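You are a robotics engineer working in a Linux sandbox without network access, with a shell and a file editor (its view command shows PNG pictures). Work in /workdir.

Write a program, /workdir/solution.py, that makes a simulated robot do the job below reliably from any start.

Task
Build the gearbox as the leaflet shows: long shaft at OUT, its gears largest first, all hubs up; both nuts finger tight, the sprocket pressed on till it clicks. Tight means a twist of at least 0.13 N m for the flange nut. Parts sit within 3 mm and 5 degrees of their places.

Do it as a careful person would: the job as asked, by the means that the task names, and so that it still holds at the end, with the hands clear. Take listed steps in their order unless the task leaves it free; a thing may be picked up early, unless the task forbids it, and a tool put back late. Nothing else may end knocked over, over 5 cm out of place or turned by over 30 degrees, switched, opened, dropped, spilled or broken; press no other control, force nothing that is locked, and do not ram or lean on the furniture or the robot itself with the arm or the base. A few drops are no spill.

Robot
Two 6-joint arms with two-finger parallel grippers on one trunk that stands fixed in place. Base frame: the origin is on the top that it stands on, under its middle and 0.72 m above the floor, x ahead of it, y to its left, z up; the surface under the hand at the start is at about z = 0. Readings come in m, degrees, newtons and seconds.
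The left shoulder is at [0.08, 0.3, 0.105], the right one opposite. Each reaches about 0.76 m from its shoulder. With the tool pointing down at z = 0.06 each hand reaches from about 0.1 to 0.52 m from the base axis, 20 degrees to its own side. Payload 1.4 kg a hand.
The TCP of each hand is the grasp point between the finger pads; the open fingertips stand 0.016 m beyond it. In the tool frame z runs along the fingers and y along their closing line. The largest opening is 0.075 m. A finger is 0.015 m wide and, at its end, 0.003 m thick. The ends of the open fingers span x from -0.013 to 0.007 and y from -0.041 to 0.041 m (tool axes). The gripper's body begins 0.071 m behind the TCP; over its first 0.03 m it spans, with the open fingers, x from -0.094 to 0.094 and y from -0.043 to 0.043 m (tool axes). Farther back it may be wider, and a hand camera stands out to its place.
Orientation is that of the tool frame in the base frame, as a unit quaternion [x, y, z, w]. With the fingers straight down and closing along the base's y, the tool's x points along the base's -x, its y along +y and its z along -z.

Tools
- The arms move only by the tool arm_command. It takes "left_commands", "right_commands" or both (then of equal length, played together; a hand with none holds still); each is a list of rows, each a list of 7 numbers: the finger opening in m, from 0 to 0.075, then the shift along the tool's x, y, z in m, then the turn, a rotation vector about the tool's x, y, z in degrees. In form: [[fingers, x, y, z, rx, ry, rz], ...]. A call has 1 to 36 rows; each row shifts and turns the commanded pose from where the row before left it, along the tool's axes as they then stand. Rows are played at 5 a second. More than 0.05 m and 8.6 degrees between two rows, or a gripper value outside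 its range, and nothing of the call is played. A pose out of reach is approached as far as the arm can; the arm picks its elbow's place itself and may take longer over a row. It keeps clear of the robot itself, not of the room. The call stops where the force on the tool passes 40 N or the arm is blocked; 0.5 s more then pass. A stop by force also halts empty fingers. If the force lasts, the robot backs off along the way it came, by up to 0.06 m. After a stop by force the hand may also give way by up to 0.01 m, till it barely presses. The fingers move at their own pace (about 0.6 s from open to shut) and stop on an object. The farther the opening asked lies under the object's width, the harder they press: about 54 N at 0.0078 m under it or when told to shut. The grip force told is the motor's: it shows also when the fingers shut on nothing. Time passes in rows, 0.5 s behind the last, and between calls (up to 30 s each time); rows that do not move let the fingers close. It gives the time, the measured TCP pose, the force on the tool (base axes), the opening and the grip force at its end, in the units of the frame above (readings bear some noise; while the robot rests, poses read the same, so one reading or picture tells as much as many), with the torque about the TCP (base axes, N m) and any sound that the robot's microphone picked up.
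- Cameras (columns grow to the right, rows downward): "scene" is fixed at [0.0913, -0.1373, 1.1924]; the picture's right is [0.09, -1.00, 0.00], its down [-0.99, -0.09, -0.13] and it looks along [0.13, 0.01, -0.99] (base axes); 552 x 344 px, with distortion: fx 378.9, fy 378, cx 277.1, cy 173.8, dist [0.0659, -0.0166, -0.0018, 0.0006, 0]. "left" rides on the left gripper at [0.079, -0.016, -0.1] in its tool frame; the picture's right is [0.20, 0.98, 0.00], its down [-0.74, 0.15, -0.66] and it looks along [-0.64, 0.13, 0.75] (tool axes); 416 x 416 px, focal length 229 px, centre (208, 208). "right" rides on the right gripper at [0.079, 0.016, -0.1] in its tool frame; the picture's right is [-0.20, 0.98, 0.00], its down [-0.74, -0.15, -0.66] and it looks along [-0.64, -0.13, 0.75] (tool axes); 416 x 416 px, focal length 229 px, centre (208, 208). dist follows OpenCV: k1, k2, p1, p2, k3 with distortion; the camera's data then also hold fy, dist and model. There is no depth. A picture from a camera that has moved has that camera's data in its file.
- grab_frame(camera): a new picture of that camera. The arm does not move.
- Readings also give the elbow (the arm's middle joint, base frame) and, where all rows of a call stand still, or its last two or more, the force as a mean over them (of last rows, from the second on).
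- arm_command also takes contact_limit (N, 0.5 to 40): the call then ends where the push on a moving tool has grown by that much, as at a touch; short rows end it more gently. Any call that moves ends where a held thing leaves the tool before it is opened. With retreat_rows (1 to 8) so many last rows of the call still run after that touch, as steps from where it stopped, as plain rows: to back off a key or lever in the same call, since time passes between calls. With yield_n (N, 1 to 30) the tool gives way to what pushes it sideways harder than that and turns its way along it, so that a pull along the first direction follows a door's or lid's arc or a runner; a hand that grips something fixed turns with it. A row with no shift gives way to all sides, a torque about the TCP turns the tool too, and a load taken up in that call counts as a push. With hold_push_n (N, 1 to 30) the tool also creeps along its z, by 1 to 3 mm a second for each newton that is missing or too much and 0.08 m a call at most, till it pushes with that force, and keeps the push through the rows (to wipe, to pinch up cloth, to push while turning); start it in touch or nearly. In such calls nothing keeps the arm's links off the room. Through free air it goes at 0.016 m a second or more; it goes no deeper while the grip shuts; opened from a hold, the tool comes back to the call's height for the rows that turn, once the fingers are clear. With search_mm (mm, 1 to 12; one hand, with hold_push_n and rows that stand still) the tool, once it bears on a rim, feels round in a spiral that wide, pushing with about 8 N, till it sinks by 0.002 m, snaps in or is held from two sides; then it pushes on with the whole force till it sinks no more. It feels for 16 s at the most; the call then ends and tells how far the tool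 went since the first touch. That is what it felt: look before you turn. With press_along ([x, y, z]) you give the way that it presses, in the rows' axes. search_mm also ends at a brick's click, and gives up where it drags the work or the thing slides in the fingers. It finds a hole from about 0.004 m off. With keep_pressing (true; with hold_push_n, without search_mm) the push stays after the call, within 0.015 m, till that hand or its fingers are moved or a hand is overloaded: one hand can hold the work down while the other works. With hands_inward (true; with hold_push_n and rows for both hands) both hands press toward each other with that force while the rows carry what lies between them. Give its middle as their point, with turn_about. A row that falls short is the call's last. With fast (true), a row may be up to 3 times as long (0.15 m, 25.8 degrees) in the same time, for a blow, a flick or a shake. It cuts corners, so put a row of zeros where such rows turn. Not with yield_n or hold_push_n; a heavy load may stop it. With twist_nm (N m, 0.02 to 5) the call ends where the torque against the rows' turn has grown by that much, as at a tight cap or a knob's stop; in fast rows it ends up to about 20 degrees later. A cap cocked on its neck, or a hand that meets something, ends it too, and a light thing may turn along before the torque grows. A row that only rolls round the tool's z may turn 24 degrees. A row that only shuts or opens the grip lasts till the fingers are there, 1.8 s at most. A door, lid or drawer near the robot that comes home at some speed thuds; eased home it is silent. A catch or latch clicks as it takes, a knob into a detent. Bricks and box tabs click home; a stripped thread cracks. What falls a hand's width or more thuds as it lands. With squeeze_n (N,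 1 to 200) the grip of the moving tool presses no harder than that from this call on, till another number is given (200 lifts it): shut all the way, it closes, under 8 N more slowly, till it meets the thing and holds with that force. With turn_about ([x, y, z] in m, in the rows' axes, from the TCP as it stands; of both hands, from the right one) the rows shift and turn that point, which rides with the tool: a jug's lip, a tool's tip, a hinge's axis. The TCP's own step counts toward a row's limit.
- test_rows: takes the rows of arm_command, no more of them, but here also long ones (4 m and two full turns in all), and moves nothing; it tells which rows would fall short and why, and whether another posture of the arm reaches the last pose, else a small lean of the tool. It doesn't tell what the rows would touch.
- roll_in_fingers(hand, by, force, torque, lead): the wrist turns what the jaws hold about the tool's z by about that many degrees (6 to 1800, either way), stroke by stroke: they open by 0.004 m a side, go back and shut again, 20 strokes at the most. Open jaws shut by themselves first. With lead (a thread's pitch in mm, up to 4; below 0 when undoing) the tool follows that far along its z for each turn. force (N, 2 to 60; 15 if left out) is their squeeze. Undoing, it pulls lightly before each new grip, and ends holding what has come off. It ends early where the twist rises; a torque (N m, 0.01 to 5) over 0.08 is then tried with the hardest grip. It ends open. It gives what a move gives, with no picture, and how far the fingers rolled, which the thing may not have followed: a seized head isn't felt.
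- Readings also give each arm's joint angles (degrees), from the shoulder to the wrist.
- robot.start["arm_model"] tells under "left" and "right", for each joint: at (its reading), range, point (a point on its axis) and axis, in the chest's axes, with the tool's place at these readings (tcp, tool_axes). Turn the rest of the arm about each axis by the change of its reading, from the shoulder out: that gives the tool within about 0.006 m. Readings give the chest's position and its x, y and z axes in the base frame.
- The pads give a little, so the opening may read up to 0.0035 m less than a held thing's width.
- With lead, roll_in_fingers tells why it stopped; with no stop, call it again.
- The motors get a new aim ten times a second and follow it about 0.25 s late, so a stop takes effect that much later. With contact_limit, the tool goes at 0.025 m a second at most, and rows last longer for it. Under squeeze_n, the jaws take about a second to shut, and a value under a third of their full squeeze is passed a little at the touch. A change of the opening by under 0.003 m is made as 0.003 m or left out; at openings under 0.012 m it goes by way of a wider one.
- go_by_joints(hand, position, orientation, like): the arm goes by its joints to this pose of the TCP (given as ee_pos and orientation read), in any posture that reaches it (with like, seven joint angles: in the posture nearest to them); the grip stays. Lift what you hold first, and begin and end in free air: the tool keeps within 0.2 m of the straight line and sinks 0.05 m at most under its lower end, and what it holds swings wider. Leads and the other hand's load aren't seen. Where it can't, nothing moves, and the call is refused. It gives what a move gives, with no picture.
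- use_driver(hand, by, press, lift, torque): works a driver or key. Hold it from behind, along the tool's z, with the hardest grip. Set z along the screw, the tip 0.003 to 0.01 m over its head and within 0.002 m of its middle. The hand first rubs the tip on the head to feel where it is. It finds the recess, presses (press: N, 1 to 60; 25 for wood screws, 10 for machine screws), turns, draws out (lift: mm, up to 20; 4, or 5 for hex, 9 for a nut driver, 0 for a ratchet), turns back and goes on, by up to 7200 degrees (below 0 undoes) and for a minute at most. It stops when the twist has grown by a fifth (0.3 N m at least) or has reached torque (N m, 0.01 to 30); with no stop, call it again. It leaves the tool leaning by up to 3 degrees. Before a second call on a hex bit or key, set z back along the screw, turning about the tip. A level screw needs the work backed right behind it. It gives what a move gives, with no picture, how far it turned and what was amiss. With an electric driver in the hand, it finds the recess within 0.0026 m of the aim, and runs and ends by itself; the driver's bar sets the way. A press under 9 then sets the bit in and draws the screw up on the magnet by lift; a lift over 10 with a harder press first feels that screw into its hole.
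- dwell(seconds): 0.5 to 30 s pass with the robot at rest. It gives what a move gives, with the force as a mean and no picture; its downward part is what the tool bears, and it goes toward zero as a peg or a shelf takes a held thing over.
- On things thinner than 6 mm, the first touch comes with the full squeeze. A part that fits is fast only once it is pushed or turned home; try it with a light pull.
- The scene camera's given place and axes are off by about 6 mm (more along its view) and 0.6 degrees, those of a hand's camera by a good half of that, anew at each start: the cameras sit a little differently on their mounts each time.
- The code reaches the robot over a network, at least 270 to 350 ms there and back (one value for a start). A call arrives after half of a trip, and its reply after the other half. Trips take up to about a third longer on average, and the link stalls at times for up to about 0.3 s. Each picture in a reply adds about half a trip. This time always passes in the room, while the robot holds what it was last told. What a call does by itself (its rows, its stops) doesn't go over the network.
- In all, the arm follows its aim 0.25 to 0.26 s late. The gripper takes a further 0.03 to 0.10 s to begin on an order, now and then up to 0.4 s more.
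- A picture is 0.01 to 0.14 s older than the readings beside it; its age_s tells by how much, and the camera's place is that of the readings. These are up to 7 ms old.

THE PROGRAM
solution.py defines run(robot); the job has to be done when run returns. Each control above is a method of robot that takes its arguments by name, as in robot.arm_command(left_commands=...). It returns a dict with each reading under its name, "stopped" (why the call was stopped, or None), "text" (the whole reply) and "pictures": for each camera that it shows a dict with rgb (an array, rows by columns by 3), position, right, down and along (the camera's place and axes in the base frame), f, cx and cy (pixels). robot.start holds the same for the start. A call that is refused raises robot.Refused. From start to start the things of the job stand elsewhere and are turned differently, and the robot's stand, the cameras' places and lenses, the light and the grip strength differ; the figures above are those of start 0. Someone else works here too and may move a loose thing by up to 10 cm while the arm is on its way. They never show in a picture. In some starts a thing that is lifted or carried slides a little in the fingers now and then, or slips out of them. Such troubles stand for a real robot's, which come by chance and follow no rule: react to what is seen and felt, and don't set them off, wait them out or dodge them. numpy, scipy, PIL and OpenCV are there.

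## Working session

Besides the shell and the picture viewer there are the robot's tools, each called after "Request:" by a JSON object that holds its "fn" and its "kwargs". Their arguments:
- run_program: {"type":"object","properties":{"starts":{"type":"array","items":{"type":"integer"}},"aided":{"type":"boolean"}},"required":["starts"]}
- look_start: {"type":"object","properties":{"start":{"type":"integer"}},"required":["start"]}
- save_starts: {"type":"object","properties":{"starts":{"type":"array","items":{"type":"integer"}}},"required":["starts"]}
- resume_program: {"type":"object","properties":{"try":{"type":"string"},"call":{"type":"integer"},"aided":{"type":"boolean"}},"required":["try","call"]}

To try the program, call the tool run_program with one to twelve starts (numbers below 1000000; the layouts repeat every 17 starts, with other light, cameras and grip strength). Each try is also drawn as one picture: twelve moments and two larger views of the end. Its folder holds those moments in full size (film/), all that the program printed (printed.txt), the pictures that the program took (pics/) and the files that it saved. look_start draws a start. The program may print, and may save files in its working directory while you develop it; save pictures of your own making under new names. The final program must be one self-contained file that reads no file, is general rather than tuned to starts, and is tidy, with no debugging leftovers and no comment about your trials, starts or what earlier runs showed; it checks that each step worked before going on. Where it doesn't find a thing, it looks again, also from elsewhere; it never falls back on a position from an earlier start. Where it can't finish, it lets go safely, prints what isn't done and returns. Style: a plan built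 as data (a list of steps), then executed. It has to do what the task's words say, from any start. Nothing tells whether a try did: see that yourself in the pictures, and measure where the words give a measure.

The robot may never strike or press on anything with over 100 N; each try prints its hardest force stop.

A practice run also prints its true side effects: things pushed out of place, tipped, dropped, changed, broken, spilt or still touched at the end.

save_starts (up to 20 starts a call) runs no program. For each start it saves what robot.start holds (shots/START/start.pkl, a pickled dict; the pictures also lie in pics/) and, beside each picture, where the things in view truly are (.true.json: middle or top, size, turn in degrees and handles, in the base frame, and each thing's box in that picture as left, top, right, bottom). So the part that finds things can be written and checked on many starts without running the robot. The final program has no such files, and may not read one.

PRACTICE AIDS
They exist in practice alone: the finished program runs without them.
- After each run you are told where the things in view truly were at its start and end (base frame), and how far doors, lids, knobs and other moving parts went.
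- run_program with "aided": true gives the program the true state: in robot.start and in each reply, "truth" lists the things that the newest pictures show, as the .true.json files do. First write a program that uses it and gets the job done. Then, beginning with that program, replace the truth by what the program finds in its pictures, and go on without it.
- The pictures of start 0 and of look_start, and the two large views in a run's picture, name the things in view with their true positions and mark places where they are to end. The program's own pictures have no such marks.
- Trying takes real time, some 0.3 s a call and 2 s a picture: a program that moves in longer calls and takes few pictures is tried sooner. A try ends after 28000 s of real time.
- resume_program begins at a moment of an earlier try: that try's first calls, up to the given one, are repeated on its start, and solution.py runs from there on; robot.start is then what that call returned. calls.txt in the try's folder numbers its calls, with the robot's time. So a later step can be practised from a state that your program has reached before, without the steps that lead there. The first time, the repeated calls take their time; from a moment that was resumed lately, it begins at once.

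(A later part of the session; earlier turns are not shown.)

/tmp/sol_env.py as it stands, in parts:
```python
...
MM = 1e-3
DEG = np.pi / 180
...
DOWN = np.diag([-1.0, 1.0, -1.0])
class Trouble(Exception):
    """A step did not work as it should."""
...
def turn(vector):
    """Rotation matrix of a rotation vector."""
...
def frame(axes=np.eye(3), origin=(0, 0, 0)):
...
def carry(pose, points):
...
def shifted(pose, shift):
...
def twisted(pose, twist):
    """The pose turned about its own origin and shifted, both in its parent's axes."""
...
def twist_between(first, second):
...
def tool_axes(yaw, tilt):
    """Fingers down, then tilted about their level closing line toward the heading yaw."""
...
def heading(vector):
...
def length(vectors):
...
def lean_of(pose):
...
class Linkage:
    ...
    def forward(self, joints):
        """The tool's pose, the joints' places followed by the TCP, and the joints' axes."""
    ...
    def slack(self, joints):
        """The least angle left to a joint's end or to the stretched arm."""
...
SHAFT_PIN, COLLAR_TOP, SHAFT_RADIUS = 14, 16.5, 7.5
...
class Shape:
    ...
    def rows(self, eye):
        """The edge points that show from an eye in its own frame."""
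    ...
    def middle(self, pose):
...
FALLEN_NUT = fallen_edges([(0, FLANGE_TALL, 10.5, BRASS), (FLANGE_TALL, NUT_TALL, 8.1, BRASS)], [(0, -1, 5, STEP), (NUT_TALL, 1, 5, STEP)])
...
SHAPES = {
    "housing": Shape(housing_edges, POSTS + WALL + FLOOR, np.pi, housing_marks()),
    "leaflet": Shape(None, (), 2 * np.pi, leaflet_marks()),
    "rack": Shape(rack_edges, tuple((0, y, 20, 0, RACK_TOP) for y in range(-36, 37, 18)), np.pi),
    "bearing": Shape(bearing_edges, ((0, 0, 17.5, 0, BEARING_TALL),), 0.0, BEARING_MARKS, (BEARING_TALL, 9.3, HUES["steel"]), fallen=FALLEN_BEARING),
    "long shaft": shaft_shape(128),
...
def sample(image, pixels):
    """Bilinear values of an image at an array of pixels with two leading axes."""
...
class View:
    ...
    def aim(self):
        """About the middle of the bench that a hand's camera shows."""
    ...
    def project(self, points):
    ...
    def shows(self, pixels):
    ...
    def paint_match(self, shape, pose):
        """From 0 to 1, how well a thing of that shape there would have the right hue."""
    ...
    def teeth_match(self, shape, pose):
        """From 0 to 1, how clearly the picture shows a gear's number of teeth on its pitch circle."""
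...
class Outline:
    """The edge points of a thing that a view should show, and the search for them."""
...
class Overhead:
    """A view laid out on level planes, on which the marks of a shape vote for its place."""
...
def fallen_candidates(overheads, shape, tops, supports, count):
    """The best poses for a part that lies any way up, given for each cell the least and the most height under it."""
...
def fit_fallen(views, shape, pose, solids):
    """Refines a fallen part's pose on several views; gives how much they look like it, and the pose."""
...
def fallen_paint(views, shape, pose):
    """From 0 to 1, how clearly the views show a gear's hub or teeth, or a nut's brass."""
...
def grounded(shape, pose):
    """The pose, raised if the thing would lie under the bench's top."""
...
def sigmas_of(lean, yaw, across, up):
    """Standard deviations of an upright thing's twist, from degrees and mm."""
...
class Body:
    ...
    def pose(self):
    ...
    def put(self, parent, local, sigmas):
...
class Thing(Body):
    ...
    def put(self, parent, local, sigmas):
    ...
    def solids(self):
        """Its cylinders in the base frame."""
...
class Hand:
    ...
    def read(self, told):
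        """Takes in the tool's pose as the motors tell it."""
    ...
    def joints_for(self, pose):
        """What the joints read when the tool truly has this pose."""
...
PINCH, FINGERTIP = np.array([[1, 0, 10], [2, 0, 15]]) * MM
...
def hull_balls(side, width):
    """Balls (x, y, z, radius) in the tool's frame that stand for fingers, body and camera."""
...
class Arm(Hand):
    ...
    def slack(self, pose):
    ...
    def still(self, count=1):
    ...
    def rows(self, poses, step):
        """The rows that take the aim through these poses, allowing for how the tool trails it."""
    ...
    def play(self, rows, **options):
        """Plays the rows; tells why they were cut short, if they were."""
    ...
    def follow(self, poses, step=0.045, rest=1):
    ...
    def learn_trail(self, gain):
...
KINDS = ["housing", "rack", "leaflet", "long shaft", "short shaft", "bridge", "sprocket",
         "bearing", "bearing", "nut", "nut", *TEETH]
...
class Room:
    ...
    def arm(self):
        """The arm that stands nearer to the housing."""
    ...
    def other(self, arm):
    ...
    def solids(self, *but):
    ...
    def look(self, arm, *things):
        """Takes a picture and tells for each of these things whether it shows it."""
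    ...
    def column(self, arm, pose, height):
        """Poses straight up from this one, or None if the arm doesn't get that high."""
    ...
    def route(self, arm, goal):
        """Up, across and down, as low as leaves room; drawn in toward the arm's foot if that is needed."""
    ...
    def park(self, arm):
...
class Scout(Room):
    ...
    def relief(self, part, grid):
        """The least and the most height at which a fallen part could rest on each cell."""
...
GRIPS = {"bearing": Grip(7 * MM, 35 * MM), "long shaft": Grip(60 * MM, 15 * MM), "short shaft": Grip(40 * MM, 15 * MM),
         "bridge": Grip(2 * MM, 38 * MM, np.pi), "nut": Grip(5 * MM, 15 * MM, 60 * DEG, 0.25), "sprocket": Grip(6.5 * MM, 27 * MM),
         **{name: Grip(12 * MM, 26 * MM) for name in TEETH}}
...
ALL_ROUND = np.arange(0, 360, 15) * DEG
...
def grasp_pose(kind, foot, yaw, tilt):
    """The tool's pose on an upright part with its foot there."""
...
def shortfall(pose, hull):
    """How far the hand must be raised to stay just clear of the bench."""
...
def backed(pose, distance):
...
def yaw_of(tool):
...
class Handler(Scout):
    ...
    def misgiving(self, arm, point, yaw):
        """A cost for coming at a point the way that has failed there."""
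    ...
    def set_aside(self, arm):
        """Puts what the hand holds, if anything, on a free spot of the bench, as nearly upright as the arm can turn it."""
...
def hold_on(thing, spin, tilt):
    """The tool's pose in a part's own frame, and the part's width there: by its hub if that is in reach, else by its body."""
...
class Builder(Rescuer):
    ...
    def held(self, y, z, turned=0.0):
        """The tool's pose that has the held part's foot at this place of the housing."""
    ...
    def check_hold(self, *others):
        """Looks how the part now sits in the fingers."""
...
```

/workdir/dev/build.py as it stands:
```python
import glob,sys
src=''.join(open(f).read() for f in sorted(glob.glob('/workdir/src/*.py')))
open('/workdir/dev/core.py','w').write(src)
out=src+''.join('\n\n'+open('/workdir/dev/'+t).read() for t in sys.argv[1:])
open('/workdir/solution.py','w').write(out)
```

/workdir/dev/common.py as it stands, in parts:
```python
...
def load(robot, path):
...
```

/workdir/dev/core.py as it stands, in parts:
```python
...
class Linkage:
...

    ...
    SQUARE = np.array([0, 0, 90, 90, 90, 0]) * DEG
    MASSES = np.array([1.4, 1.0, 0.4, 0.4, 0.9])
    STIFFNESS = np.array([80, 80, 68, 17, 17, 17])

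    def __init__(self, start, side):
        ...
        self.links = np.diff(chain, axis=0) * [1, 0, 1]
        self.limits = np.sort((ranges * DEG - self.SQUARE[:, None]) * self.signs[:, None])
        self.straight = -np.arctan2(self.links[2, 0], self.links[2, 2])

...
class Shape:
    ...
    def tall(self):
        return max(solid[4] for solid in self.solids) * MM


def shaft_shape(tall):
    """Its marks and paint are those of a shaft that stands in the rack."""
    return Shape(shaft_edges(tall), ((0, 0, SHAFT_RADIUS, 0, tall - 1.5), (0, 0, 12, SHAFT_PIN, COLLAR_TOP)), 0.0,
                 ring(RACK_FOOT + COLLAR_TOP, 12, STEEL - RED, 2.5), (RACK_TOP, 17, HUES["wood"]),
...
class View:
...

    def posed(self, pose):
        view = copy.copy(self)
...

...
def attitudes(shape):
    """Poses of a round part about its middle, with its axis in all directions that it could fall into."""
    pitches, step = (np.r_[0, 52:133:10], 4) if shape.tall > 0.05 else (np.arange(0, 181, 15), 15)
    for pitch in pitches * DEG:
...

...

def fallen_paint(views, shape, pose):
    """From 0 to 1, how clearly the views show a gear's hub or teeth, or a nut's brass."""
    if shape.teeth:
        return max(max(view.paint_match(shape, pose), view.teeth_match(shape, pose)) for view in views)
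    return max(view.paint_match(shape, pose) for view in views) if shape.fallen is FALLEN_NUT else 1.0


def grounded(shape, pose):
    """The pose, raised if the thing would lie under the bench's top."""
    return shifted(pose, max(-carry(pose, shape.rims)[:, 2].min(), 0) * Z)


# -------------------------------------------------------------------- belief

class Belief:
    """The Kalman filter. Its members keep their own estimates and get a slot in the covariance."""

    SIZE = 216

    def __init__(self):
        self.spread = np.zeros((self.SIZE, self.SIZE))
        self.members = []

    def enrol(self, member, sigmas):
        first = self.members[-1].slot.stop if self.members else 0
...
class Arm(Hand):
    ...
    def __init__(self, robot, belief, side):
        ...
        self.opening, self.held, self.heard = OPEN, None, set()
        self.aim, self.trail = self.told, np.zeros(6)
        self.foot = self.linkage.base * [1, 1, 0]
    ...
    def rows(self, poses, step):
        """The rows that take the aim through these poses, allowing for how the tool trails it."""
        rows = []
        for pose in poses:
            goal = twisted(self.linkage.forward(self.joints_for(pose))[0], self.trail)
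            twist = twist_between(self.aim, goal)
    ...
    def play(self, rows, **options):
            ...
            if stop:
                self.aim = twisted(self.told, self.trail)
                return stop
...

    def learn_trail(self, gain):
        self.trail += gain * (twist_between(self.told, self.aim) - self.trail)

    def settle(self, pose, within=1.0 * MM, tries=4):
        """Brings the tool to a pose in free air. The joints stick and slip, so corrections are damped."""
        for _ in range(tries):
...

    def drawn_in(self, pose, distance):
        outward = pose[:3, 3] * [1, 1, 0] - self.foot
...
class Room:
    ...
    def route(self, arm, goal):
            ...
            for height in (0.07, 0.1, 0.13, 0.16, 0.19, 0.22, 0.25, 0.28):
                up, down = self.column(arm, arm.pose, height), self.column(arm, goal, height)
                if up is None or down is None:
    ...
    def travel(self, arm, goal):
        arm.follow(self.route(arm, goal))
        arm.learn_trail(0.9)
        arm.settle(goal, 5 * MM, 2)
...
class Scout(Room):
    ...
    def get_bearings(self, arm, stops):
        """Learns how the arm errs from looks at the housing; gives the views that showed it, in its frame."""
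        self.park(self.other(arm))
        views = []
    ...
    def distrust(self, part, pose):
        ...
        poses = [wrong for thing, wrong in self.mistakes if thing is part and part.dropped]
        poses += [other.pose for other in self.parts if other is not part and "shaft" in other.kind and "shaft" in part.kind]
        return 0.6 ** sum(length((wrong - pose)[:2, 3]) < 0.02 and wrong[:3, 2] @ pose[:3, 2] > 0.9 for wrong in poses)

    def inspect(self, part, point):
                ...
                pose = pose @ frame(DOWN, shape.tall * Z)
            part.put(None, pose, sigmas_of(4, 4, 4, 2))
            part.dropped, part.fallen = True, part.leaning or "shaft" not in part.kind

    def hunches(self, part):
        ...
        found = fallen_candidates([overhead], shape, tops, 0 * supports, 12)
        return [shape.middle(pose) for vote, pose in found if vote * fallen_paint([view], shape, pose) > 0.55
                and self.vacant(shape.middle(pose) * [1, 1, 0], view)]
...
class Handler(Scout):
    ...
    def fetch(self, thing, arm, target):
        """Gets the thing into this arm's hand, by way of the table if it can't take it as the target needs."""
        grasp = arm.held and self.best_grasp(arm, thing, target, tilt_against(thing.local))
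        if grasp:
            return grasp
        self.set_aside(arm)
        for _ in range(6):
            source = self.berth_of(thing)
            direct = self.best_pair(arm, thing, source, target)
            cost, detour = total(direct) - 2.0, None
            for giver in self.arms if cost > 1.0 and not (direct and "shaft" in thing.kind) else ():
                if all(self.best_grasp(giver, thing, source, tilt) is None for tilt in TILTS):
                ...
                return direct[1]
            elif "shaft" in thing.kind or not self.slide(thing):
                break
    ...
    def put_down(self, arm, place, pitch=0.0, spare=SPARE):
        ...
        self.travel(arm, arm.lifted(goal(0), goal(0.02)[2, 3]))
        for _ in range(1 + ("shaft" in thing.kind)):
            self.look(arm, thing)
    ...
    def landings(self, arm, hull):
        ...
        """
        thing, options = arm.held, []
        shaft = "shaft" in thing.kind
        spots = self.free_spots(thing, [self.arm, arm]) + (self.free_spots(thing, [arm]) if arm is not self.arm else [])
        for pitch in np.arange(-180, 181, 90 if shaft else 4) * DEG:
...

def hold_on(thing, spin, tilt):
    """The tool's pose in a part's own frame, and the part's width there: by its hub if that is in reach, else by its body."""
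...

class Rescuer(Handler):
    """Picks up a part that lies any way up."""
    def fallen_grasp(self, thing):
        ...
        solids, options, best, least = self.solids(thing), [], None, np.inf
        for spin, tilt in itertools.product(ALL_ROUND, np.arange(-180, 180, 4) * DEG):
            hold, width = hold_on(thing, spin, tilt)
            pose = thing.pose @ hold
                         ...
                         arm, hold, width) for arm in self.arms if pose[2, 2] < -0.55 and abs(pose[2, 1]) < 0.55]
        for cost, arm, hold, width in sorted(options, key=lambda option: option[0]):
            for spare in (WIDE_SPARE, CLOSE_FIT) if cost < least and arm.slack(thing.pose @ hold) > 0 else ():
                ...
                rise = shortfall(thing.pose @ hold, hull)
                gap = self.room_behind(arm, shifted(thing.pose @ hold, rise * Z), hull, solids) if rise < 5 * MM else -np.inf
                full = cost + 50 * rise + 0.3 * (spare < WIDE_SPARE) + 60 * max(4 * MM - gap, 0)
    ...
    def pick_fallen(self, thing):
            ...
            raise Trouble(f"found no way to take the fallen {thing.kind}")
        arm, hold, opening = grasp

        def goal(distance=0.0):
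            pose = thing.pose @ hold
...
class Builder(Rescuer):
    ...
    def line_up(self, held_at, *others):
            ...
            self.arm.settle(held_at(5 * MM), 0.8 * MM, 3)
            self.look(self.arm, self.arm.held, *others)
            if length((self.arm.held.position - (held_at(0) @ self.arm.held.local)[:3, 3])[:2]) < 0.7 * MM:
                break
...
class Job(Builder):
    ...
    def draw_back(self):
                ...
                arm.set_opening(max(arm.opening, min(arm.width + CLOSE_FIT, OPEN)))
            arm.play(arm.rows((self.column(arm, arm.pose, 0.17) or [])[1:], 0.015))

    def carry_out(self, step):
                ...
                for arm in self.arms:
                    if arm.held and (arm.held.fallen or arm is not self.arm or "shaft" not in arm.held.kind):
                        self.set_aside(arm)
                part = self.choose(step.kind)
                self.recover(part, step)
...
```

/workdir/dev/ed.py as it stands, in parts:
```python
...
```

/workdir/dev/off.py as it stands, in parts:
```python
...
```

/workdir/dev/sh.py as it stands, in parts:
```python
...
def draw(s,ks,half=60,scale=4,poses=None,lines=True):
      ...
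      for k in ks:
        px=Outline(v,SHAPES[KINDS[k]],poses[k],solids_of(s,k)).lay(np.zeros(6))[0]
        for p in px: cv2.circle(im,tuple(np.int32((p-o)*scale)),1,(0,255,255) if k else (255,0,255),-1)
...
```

View /workdir/v/b.png

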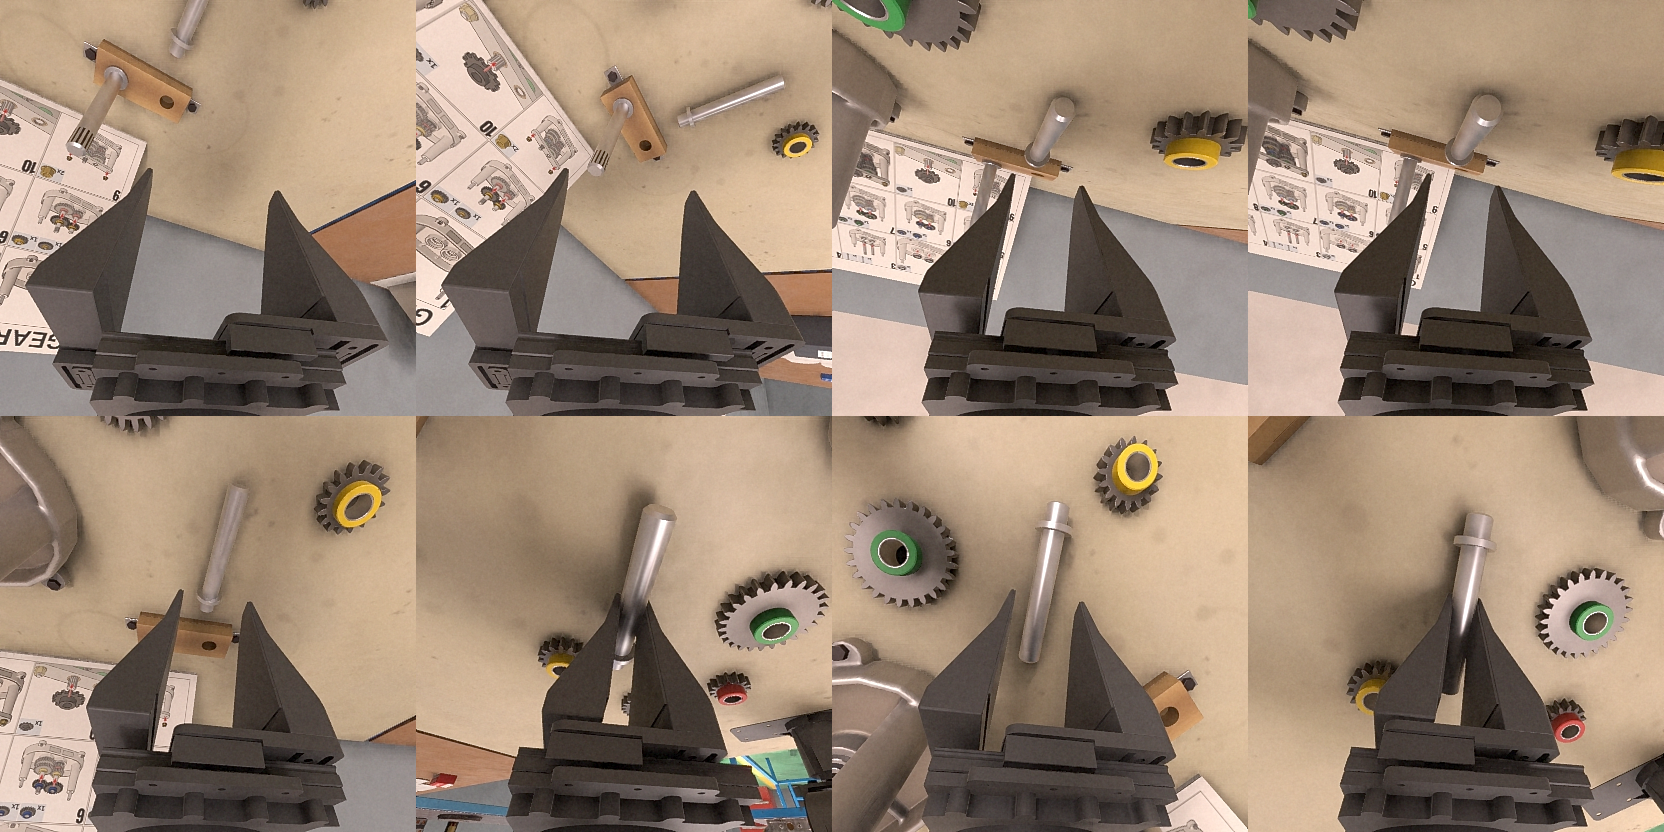

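```bash
cd /workdir/dev && python - <<'EOF'
import re
s=open('sh.py').read()
s=s.replace("px=Outline(v,SHAPES[KINDS[k]],poses[k]","px=Outline(v,SHAPES[KINDS[k]].lying if lean_of(poses[k])>.35 else SHAPES[KINDS[k]],poses[k]")
open('sh.py','w').write(s)
EOF
python sh.py 4 100 2.2 024_start8:41:4 024_start8:42:4 024_start8:54:4 024_start8:55:4 024_start8:56:4 024_start8:61:4 024_start8:62:4 024_start8:64:4; python - <<'EOF'
from sh import *
S=shots('024_start8')
for i in (38,39,40,41,42,43,53,54,55,56): s=S[i-1]; print(i,s['seen'],(s['errors'][[0,3]]/DEG).round(1).tolist(),(s['tool'][:3,3]*1e3).round(1),(s['told'][:3,3]*1e3).round(1))
EOF
```

```text
38 [(0, None), (1, True), (3, True), (5, None), (7, None), (8, None), (11, None), (13, None), (16, None), (18, None)] [[2.4, 0.0, -0.1, 2.8, -2.1, 1.9], [-0.0, -0.0, -0.1, -0.1, -0.2, 0.1]] [426.6 429.6 189.2] [442.5 426.4 193.8]
39 [(0, None), (1, True), (3, True), (5, None), (7, None), (8, None), (9, None), (10, None), (11, None), (13, True), (16, None), (17, None), (18, None)] [[2.4, 0.0, -0.0, 2.8, -2.1, 1.9], [0.2, -0.0, -0.1, -0.2, -0.0, 0.0]] [446.8 336.3 189.7] [460.  327.3 193.7]
40 [(0, None), (1, True), (3, True), (8, None), (13, True), (18, None)] [[2.4, 0.0, -0.0, 2.8, -2.1, 2.0], [-0.1, -0.0, -0.1, -0.1, -0.1, 0.1]] [494.7 453.8 193.3] [509.4 446.7 198.4]
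41 [(0, True), (4, True), (1, True), (3, True), (5, None), (7, None), (8, None), (11, None), (13, True), (16, None), (18, True)] [[2.4, 0.1, 0.1, 2.8, -2.1, 2.0], [-0.0, 0.0, -0.0, -0.0, -0.1, -0.0]] [345.8 391.4  61.1] [359.1 392.2  70.7]
42 [(0, False), (4, True), (1, True), (3, False), (5, None), (7, None), (8, None), (9, None), (11, None), (13, True), (16, None), (18, None)] [[2.4, 0.1, 0.2, 2.8, -2.1, 2.0], [-0.1, 0.1, 0.0, -0.1, -0.1, -0.1]] [367.2 390.4  51.8] [380.2 389.9  62.4]
43 [(0, None), (1, True), (3, True), (5, None), (7, None), (8, None), (9, None), (10, None), (11, None), (13, True), (16, None), (17, None), (18, None)] [[2.4, 0.1, 0.2, 2.8, -2.1, 2.0], [0.2, -0.1, -0.1, -0.1, 0.0, 0.0]] [449.2 335.  192.5] [462.5 326.3 196.2]
53 [(0, True), (4, True), (1, True), (3, None), (5, None), (7, None), (8, None), (9, None), (10, None), (11, None), (13, True), (16, None), (18, True)] [[2.3, 0.3, -0.5, 2.9, -2.1, 1.9], [-0.0, -0.0, -0.1, -0.1, 0.1, 0.2]] [382.3 354.7  79.7] [397.4 347.8  80. ]
54 [(0, True), (4, True), (1, True), (3, None), (5, None), (7, None), (8, None), (9, None), (10, None), (11, None), (13, True), (16, None), (18, True)] [[2.3, 0.3, -0.5, 2.9, -2.1, 1.9], [0.0, 0.1, -0.1, -0.0, 0.1, 0.2]] [374.2 362.4  39.6] [389.1 355.2  38.9]
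55 [(0, True), (4, True), (1, None), (3, None), (5, None), (7, None), (8, None), (9, None), (10, None), (11, True), (13, True), (16, None), (17, None), (18, False)] [[2.3, 0.3, -0.3, 2.9, -2.1, 1.9], [0.1, -0.0, 0.1, 0.1, -0.0, 0.3]] [353.9 377.6  29.7] [364.9 374.7  30.4]
56 [(0, False), (4, True), (1, True), (3, None), (5, None), (7, None), (8, None), (9, None), (10, None), (11, None), (13, None), (16, None), (18, True)] [[2.3, 0.2, -0.5, 2.9, -2.1, 1.9], [0.4, -0.1, 0.0, 0.2, -0.0, -0.2]] [356.7 381.7  27.3] [367.9 377.1  26.9]
```

View /workdir/v/b.png

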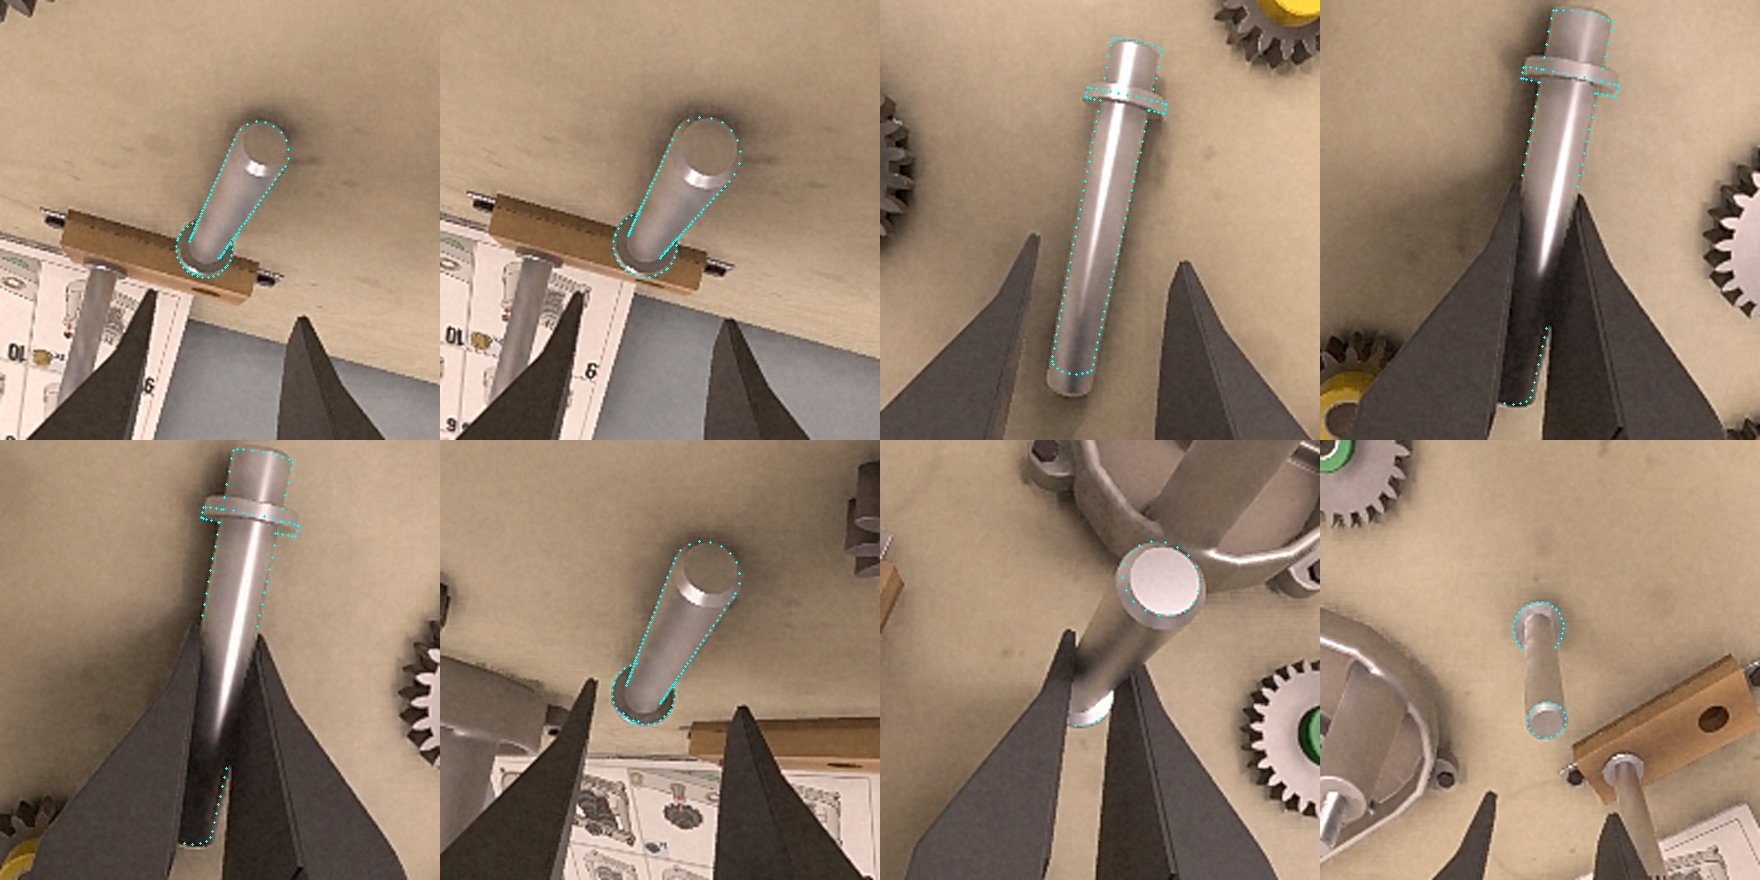

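```bash
cd /workdir/dev && cat t31.py && grep -n "inspect long\|inspect short" -B8 ../runs/024_start8/log.txt | grep "look\|inspect" | cut -c1-60 | tail -12
```

```text
from sh import *
import time
def room_of(s,k):
    rb=Null(); rb.start=u.start(0); room=Job(rb)
    for i,(t,p) in enumerate(zip(room.things,s['poses'])):
        if p is not None and i!=k: t.put(None,p,np.zeros(6))
    return room
def cases(runs):
    for run in runs:
        for j,d in enumerate(pickle.load(open('/workdir/runs/'+run+'/drops.pkl','rb'))): yield run,j,d
def paint(v,shape,pose,solids,half=45,scale=2.2):
    c=np.clip(np.int32(v.project(carry(pose,shape.tall/2*Z))),half,416-half); o=c-half
    im=cv2.resize(v.rgb[o[1]:o[1]+2*half,o[0]:o[0]+2*half],None,fx=scale,fy=scale,interpolation=cv2.INTER_CUBIC); im=np.uint8(255*(im/255.)**.7)
    for p in Outline(v,shape,pose,solids).lay(np.zeros(6))[0][::2]: cv2.circle(im,tuple(np.int32((p-o)*scale)),1,(0,255,255),-1)
    return im
def fmt(shape,p): return '%d,%d,%d/%d'%(*shape.middle(p)*1e3,lean_of(p)/DEG)
if __name__=='__main__':
  for run,j,d in cases(sys.argv[2:]):
    if j%2!=int(sys.argv[1]): continue
    S=shots(run); ss=[S[i] for i in d['shots'][:3]]; V=[viewof(s) for s in ss]; k=d['k']; shape=SHAPES[KINDS[k]].lying; t0=time.time(); room=room_of(ss[-1],k); part=room.things[k]
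    O=[Overhead(v,d['spot'],.09+shape.tall/2,2*MM+shape.tall/150) for v in V]
    c=fallen_candidates(O,shape,*room.relief(part,O[0].grid),24); t1=time.time()-t0
    c=sorted([(v,*fit_fallen(V,shape,p,room.solids())) for v,p in c if fallen_paint(V,shape,p)>.1],key=lambda x:-x[0]*x[1]); t2=time.time()-t0
    close=[]
    for i in d['shots'][3:]:
        m=c and Outline(viewof(S[i]).coarser(shape,c[0][2]),shape,c[0][2],room.solids()).match(np.diag(sigmas_of(4,4,4,2)**2)); close.append(m and '%.2f %s'%(m.share,fmt(shape,twisted(c[0][2],m.twist))))
    room.view=V[0]; t0=time.time(); h=room.hunches(part)
    print(run[-2:],j,KINDS[k],'%.0f/%.0f/%.0fs'%(t1,t2,time.time()-t0),d['true'] and d['true']['tilt'],' '.join('%.2f*%.2f@%s'%(v,m,fmt(shape,p)) for v,m,p in c[:2]),close,'H',[int(length((x-shape.middle(c[0][2]))[:2])*1e3) if c else -1 for x in h[:5]],flush=True)
94-  176 look l45 [] 
98:  176 inspect short shaft at [449.5 386.4  13.3] -> True 
107-  198 look l51 [] 
111-  200 look l52 [] 
115:  200 inspect short shaft at [359.9 379.4   0. ] -> True
122-  227 look l57 [] 
124-  229 look l58 [] 
125-  231 look l59 [] 
130:  231 inspect short shaft at [363.3 380.3   0. ] -> True
156-  292 look l72 [] 
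159-  294 look l73 [] 
162:  294 inspect long shaft at [488.3 337.9  72.7] -> True 
```

```bash
cd /workdir/dev && cat > t34.py <<'EOF'
from t31 import *
def collar(view,pose):
    aside=np.cross(pose[:3,2],view.eye-pose[:3,3]); aside/=length(aside)
    spine=carry(pose,np.outer((SHAFT_PIN+COLLAR_TOP)/2+np.arange(-9,10),MM*Z))
    pixels=view.project(spine+np.multiply.outer([-10.2*MM,10.2*MM],aside)[:,None])
    strip=sample(view.image,pixels)
    bump=length((strip[:,5:-5]-(strip[:,:-10]+strip[:,10:])/2)*[1,2,2])-length((strip[:,:-10]-strip[:,10:])*[1,2,2])/2
    return (np.clip(bump,0,.3)*view.shows(pixels).all(1)[:,None]).mean(0).max()
def flipped(shape,pose): return pose@frame(DOWN,shape.tall*Z)
C=[('024_start8',4,(38,39,40),(495,402)),('024_start8',4,(43,44,45),(449,386)),('024_start8',4,(50,51,52),(360,380)),('024_start8',4,(57,58,59),(363,380)),('024_start8',3,(71,72,73),(400,400)),
   ('024_start1',3,(70,71,72),(403,-249)),('024_start1',3,(81,82,83),(230,-90)),('024_start1',3,(77,78),(203,-78))]
for run,j,d in cases(['023_start20','023_start26','023_start28']):
    if 'shaft' in KINDS[d['k']]: C.append((run,d['k'],[i+1 for i in d['shots'][:3]],d['spot'][:2]*1e3))
out=[]
for n,(run,k,idx,at) in enumerate(C):
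    if n%2!=int(sys.argv[1]): continue
    S=shots(run); ss=[S[i-1] for i in idx]; V=[viewof(s) for s in ss]; shape=SHAPES[KINDS[k]].lying; room=room_of(ss[-1],k); part=room.things[k]
    O=[Overhead(v,np.array(at)*MM,.09+shape.tall/2,2*MM+shape.tall/150) for v in V]
    c=fallen_candidates(O,shape,*room.relief(part,O[0].grid),24)
    c=sorted([(v,*fit_fallen(V,shape,p,room.solids())) for v,p in c],key=lambda x:-x[0]*x[1])
    v,m,p=c[0]; m2,p2=fit_fallen(V,shape,flipped(shape,p),room.solids())
    print(n,run,'%.2f*%.2f'%(v,m),fmt(shape,p),'flip %.2f'%m2,fmt(shape,p2),'collar',[round(float(collar(x,p)),2) for x in V],[round(float(collar(x,flipped(shape,p))),2) for x in V],flush=True)
    out.append((n,[paint(x,shape,p,room.solids(),70,1.4) for x in V]))
pickle.dump(out,open('/tmp/t34_%s.pkl'%sys.argv[1],'wb'))
EOF
export OMP_NUM_THREADS=1 OPENBLAS_NUM_THREADS=1; (python t34.py 0 > /tmp/a0 2>&1 & python t34.py 1 > /tmp/a1 2>&1; wait); cat /tmp/a0 /tmp/a1 | sort -n; python - <<'EOF'
import pickle,u,numpy as np
o=sorted(pickle.load(open('/tmp/t34_0.pkl','rb'))+pickle.load(open('/tmp/t34_1.pkl','rb')),key=lambda x:x[0])
u.mosaic([im for n,ims in o for im in (ims+ims)[:3]],9)
EOF
```

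```text
0 024_start8 0.50*0.49 393,385,13/88 flip 0.43 391,385,10/92 collar [0.15, 0.25, 0.28] [0.0, 0.08, 0.03]
1 024_start8 0.63*0.58 395,385,11/90 flip 0.52 394,383,11/91 collar [0.21, 0.12, 0.07] [0.08, 0.0, 0.02]
2 024_start8 0.65*0.58 359,374,12/95 flip 0.42 361,372,14/85 collar [0.17, 0.18, 0.29] [0.03, 0.04, 0.01]
3 024_start8 0.68*0.59 367,375,10/93 flip 0.50 367,377,11/90 collar [0.22, 0.24, 0.28] [0.01, 0.04, 0.02]
4 024_start8 0.58*0.61 369,400,11/93 flip 0.57 369,404,14/87 collar [0.18, 0.19, 0.21] [0.0, 0.01, 0.01]
5 024_start1 0.58*0.48 359,-251,39/90 flip 0.56 359,-252,33/93 collar [0.24, 0.3, 0.15] [0.0, 0.1, 0.0]
6 024_start1 0.52*0.45 203,-81,15/97 flip 0.51 202,-81,12/89 collar [0.17, 0.05, 0.03] [0.03, 0.02, 0.0]
7 024_start1 0.56*0.64 205,-114,47/51 flip 0.42 206,-113,46/126 collar [0.06, 0.0] [0.04, 0.0]
8 023_start20 0.59*0.57 507,341,12/94 flip 0.44 510,343,16/84 collar [0.06, 0.01, 0.25] [0.0, 0.01, 0.0]
9 023_start20 0.72*0.59 398,301,27/87 flip 0.55 397,300,23/90 collar [0.29, 0.2, 0.15] [0.01, 0.12, 0.13]
10 023_start26 0.53*0.52 586,170,64/1 flip 0.31 588,168,69/179 collar [0.09, 0.0, 0.09] [0.01, 0.0, 0.0]
11 023_start28 0.54*0.51 462,285,68/0 flip 0.35 461,286,67/179 collar [0.02, 0.04, 0.08] [0.02, 0.02, 0.0]
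12 023_start28 0.52*0.47 459,286,63/1 flip 0.26 461,282,64/177 collar [0.05, 0.0, 0.07] [0.0, 0.01, 0.11]
```

View /workdir/v/b.png

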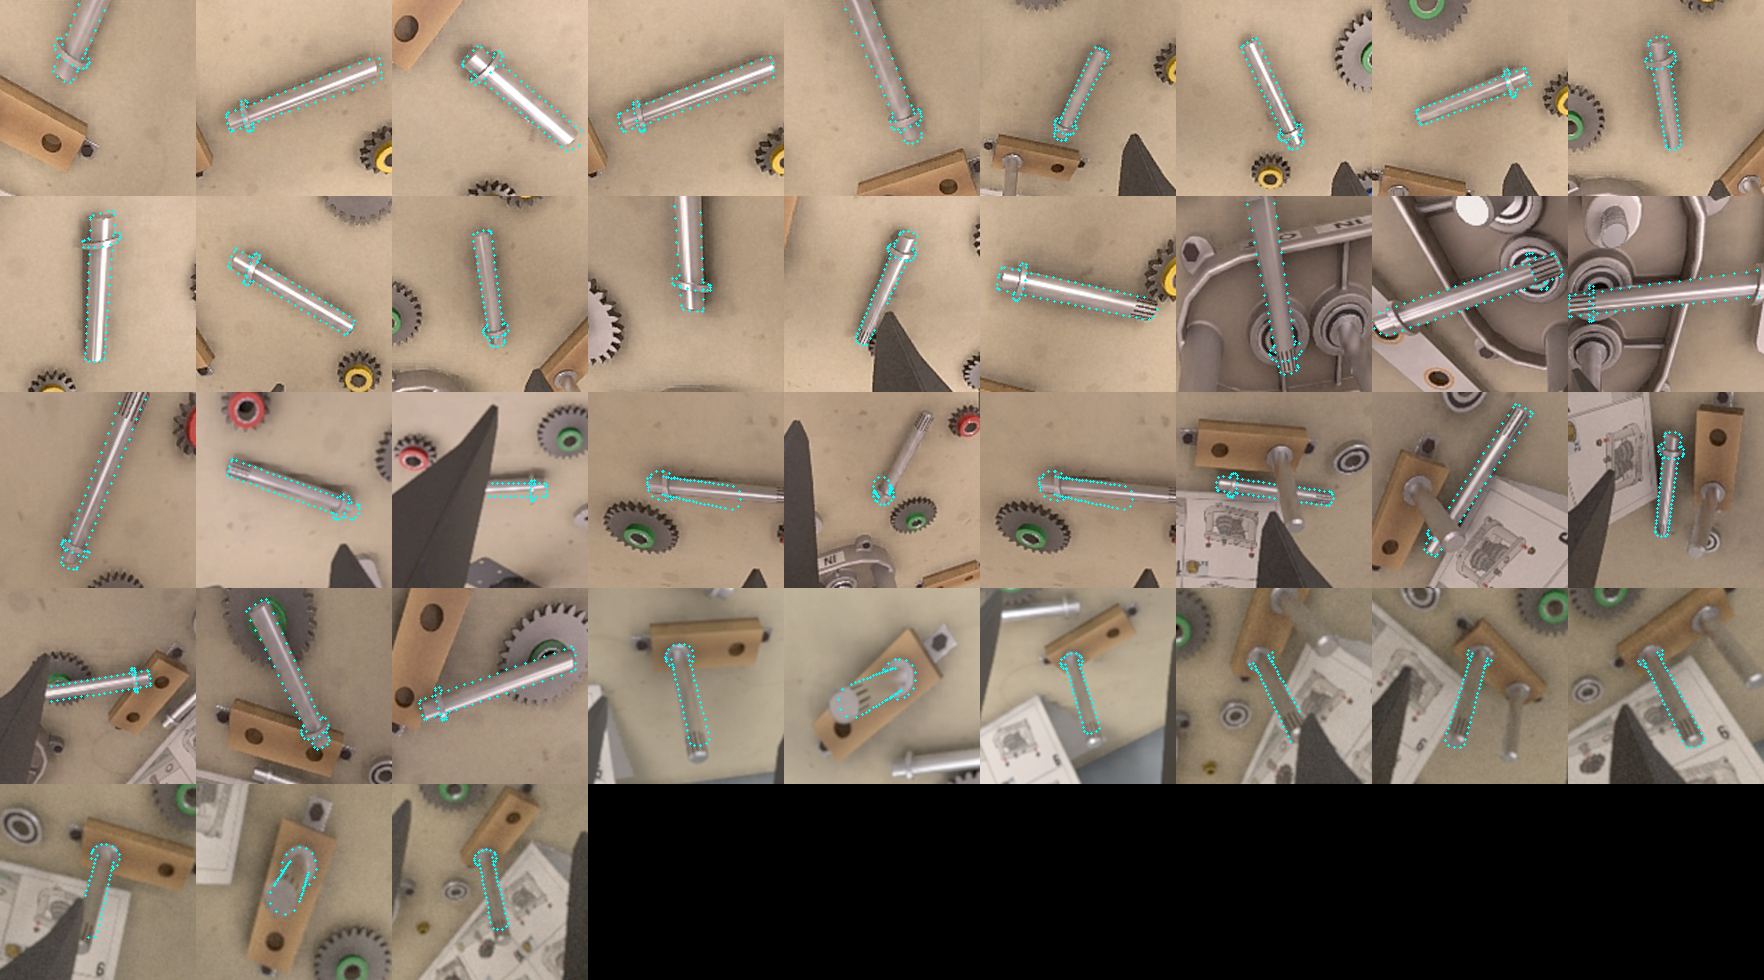

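```bash
cd /workdir && cat > /tmp/e3.py <<'EOF'
import sys; sys.path.insert(0,'/workdir/dev')
from ed import *
V='c_'; G='g_'; H='h_handling'; R='h_rescue'; J='j_'; I='i_'; E='e_'; F='f_'
sub(V,'    def posed(self, pose):','''    def collar_match(self, pose):
        """From 0 to 1, how clearly the picture shows a shaft's collar standing out on both sides."""
        aside = np.cross(pose[:3, 2], self.eye - pose[:3, 3])
        spine = carry(pose, np.outer((SHAFT_PIN + COLLAR_TOP) / 2 + np.arange(-9, 10), MM * Z))
        pixels = self.project(spine + np.outer([-10.2 * MM, 10.2 * MM], aside / length(aside))[:, None])
        strips = sample(self.image, pixels) * [1, 2, 2]
        before, here, after = strips[:, :-10], strips[:, 5:-5], strips[:, 10:]
        bumps = (length(here - (before + after) / 2) - length(before - after) / 2) * self.shows(pixels).all(1)[:, None]
        return np.clip(bumps / 0.3, 0, 1).mean(0).max()

    def posed(self, pose):''')
cut(V,'def fallen_paint(','def grounded','''def fallen_paint(views, shape, pose):
    """From 0 to 1, how clearly the views show a gear's hub or teeth, a nut's brass, or a lying shaft's collar."""
    if shape.teeth:
        return max(max(view.paint_match(shape, pose), view.teeth_match(shape, pose)) for view in views)
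    if shape.slender and lean_of(pose) > 30 * DEG:
        return min(0.45 + 1.5 * np.mean([view.collar_match(pose) for view in views]), 1)
    return max(view.paint_match(shape, pose) for view in views) if shape.fallen is FALLEN_NUT else 1.0


def bedded(shape, pose):
    """The pose in which a round part rests on the bare bench, if this one is near to it; else None."""
    _, _, radii, feet, tops = np.transpose(shape.solids) * MM
    centre = np.average((feet + tops) / 2, weights=radii ** 2 * (tops - feet))
    pitches = lean_of(pose) + np.linspace(-1, 1, 41) * (7 if shape.slender else 12) * DEG
    energy = (np.outer(abs(np.sin(pitches)), np.tile(radii, 2)) + np.outer(np.cos(pitches), centre - np.r_[feet, tops])).max(1)
    for index in np.flatnonzero((energy[1:-1] < energy[:-2]) & (energy[1:-1] <= energy[2:])) + 1:
        rest = frame(turn(heading(pose[:3, 2]) * Z) @ turn(pitches[index] * Y))
        rest = shifted(rest, (shape.middle(pose) - shape.middle(rest)) * [1, 1, 0] + (energy[index] - centre * rest[2, 2]) * Z)
        if length(shape.middle(rest) - shape.middle(pose)) < 6.5 * MM:
            return rest
    return None


''')
sub(V,'if shape.tall > 0.05 else','if shape.slender else',0)
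sub('b_','''        return max(solid[4] for solid in self.solids) * MM
''','''        return max(solid[4] for solid in self.solids) * MM

    @property
    def slender(self):
        return self.tall > 0.05
''')
sub(G,'''        poses += [other.pose for other in self.parts if other is not part and "shaft" in other.kind and "shaft" in part.kind]
        return 0.6 **''','''        poses += 3 * [other.pose for other in self.parts if other is not part and other.shape.slender and part.shape.slender]
        return 0.8 **''')
sub(G,'''            part.put(None, pose, sigmas_of(4, 4, 4, 2))
''','''            rest = bedded(shape, pose)
            part.put(None, *((pose, sigmas_of(4, 4, 4, 3)) if rest is None else (rest, sigmas_of(1, 4, 4, 0.7))))
''')
sub(G,'vote * fallen_paint([view], shape, pose) > 0.55','vote * fallen_paint([view], shape, pose) > 0.5')
sub(G,'part.leaning or "shaft" not in part.kind','part.leaning or not shape.slender')
# holds
cut(R,'def hold_on(','class Rescuer','''def holds_on(thing):
    """The tool's poses in a part's own frame, each with a cost and the part's width there.

    A hub is taken where it is in reach, else the body; a shaft is stood up most easily by its upper end.
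    """
    shape = thing.shape
    (_, _, radius, foot, top), hub = shape.solids[0], shape.solids[-1]
    stations = [(max((foot + top) / 2, 3), 0)] + [(top - 30, -12 * DEG)] * shape.slender
    for spin, tilt in itertools.product(ALL_ROUND, np.arange(-180, 180, 4) * DEG):
        if hub[2] < radius and -50 * DEG < tilt < 95 * DEG:
            yield abs(tilt), grasp_pose(thing.kind, 0 * Z, spin, tilt), GRIPS[thing.kind].width
        else:
            axes = tool_axes(spin, tilt)
            yield from ((abs(tilt) + cost, frame(axes, height * MM * Z - axes @ PINCH), 2 * radius * MM) for height, cost in stations)


''')
cut(R,'        for spin, tilt in itertools.product(ALL_ROUND, np.arange(-180, 180, 4) * DEG):\n            hold, width','        for cost, arm','''        for cost, hold, width in holds_on(thing):
            pose = thing.pose @ hold
            options += [(cost + abs(pose[2, 1]) + self.misgiving(arm, thing.position, yaw_of(pose)) / 6 + 0.05 * (arm is not self.arm),
                         arm, hold, width) for arm in self.arms if pose[2, 2] < -0.55 and abs(pose[2, 1]) < 0.55]
''')
sub(R,'if rise < 5 * MM else','if rise < 3.5 * MM else')
cut(R,'        def goal(distance','        self.park(','''        axes, hull = (thing.pose @ hold)[:3, :3], hull_balls(arm.side, opening)

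        def goal(distance=0.0):
            pose = frame(axes, carry(thing.pose @ hold, PINCH) - axes @ PINCH)
            return backed(shifted(pose, shortfall(pose, hull) * Z), distance)

''')
sub(R,'''        arm, hold, opening = grasp

''','''        arm, hold, opening = grasp
''')
# aim without trail
sub(E,'self.aim, self.trail = self.told, np.zeros(6)','self.aim = self.told')
sub(E,'''"""The rows that take the aim through these poses, allowing for how the tool trails it."""''','''"""The rows that take the aim through these poses."""''')
sub(E,'goal = twisted(self.linkage.forward(self.joints_for(pose))[0], self.trail)','goal = self.linkage.forward(self.joints_for(pose))[0]')
sub(E,'self.aim = twisted(self.told, self.trail)','self.aim = self.told')
cut(E,'    def learn_trail','    def settle','''    def learn_trail(self, gain):
        """Allows for the tool coming to rest off its aim."""
        self.aim = twisted(self.aim, gain * twist_between(self.aim, self.told))

''')
sub(E,'    def drawn_in(self','''    def eased(self):
        """The present pose, with any joint that stands at its end taken back from it."""
        joints = np.clip(self.joints, self.linkage.limits[:, 0] + 4 * DEG, self.linkage.limits[:, 1] - 4 * DEG)
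        return self.linkage.forward(joints + (self.errors * self.now).sum(0))[0] if self.slack(self.pose) < DEG else self.pose

    def drawn_in(self''')
sub(F,'up, down = self.column(arm, arm.pose, height)','up, down = self.column(arm, arm.eased(), height)')
sub(F,'''        arm.follow(self.route(arm, goal))
''','''        stop = arm.play(arm.rows(self.route(arm, goal), 0.045) + arm.still())
        if stop and "out of reach" not in stop:
            raise Trouble(f"the {arm.side} arm was stopped: {stop}")
        if stop:
            arm.follow([arm.eased()] + self.route(arm, goal))
''')
sub(J,'self.column(arm, arm.pose, 0.17)','self.column(arm, arm.eased(), 0.17)')
sub('a_','''[:, None]) * self.signs[:, None])
''','''[:, None]) * self.signs[:, None]) + np.outer(self.MARGINS, [1, -1])
''')
sub('a_','    MASSES =','    MARGINS = np.array([0, 0, 0, 0.3, 3, 3.5]) * DEG\n    MASSES =')
# always set aside; line_up must see the part
sub(J,'''                    if arm.held and (arm.held.fallen or arm is not self.arm or "shaft" not in arm.held.kind):
                        self.set_aside(arm)
''','''                    self.set_aside(arm)
''')
cut(H,'        grasp = arm.held and self.best_grasp','        for _ in range(6):\n            source','')
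sub(I,'''            self.look(self.arm, self.arm.held, *others)
            if length(''','''            if not self.look(self.arm, self.arm.held, *others)[0]:
                self.check_hold(*others)
            if length(''')
sub(H,'not (direct and "shaft" in thing.kind)','not (direct and thing.shape.slender)')
sub(H,'elif "shaft" in thing.kind or not','elif thing.shape.slender or not')
sub(H,'1 + ("shaft" in thing.kind)','1 + thing.shape.slender')
sub(H,'''        thing, options = arm.held, []
        shaft = "shaft" in thing.kind
''','''        thing, shaft, options = arm.held, arm.held.shape.slender, []
''')
EOF
python /tmp/e3.py && python dev/build.py common.py trace.py x14.py && grep -n '"shaft" in\|"shaft" not\|trail' src/*.py; cd dev; cat > t35.py <<'EOF'
from sh import *
for k in ('short shaft','long shaft','small red gear','large red gear','nut','sprocket','bearing'):
    s=SHAPES[k]; out=set()
    for p in range(0,181,3):
        pose=grounded(s,frame(turn(.4*Z)@turn(p*DEG*Y),[0,0,-1])); r=bedded(s,pose)
        if r is not None: out.add((round(lean_of(r)/DEG),round(carry(r,s.rims)[:,2].min()*1e3)))
    print(k,sorted(out))
EOF
python t35.py
```

```text
src/e_arm.py:94:    def learn_trail(self, gain):
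src/e_arm.py:105:            self.learn_trail(0.6)
src/f_room.py:184:        arm.learn_trail(0.9)
src/g_search.py:34:        arm.learn_trail(0.9)
src/g_search.py:112:                pose = shifted(pose, ("shaft" in kind) * RACK_FOOT * MM * Z)
src/g_search.py:117:            astray = [part for part in self.parts if part.kind == kind and not self.seen.get(part) and not (part.dropped and "shaft" in kind) and
src/g_search.py:121:                if self.vacant(spot, view, part, *[self.rack] * ("shaft" in kind)) and not (part.dropped and self.distrust(part, pose) < 1):
short shaft [(0, 0), (93, 0), (180, 0)]
long shaft [(0, 0), (92, 0), (180, 0)]
small red gear [(0, 0), (90, 0), (180, 0)]
large red gear [(0, 0), (90, 0), (180, 0)]
nut [(0, 0), (107, 0), (180, 0)]
sprocket [(0, 0), (180, 0)]
bearing [(0, 0), (90, 0), (180, 0)]
```

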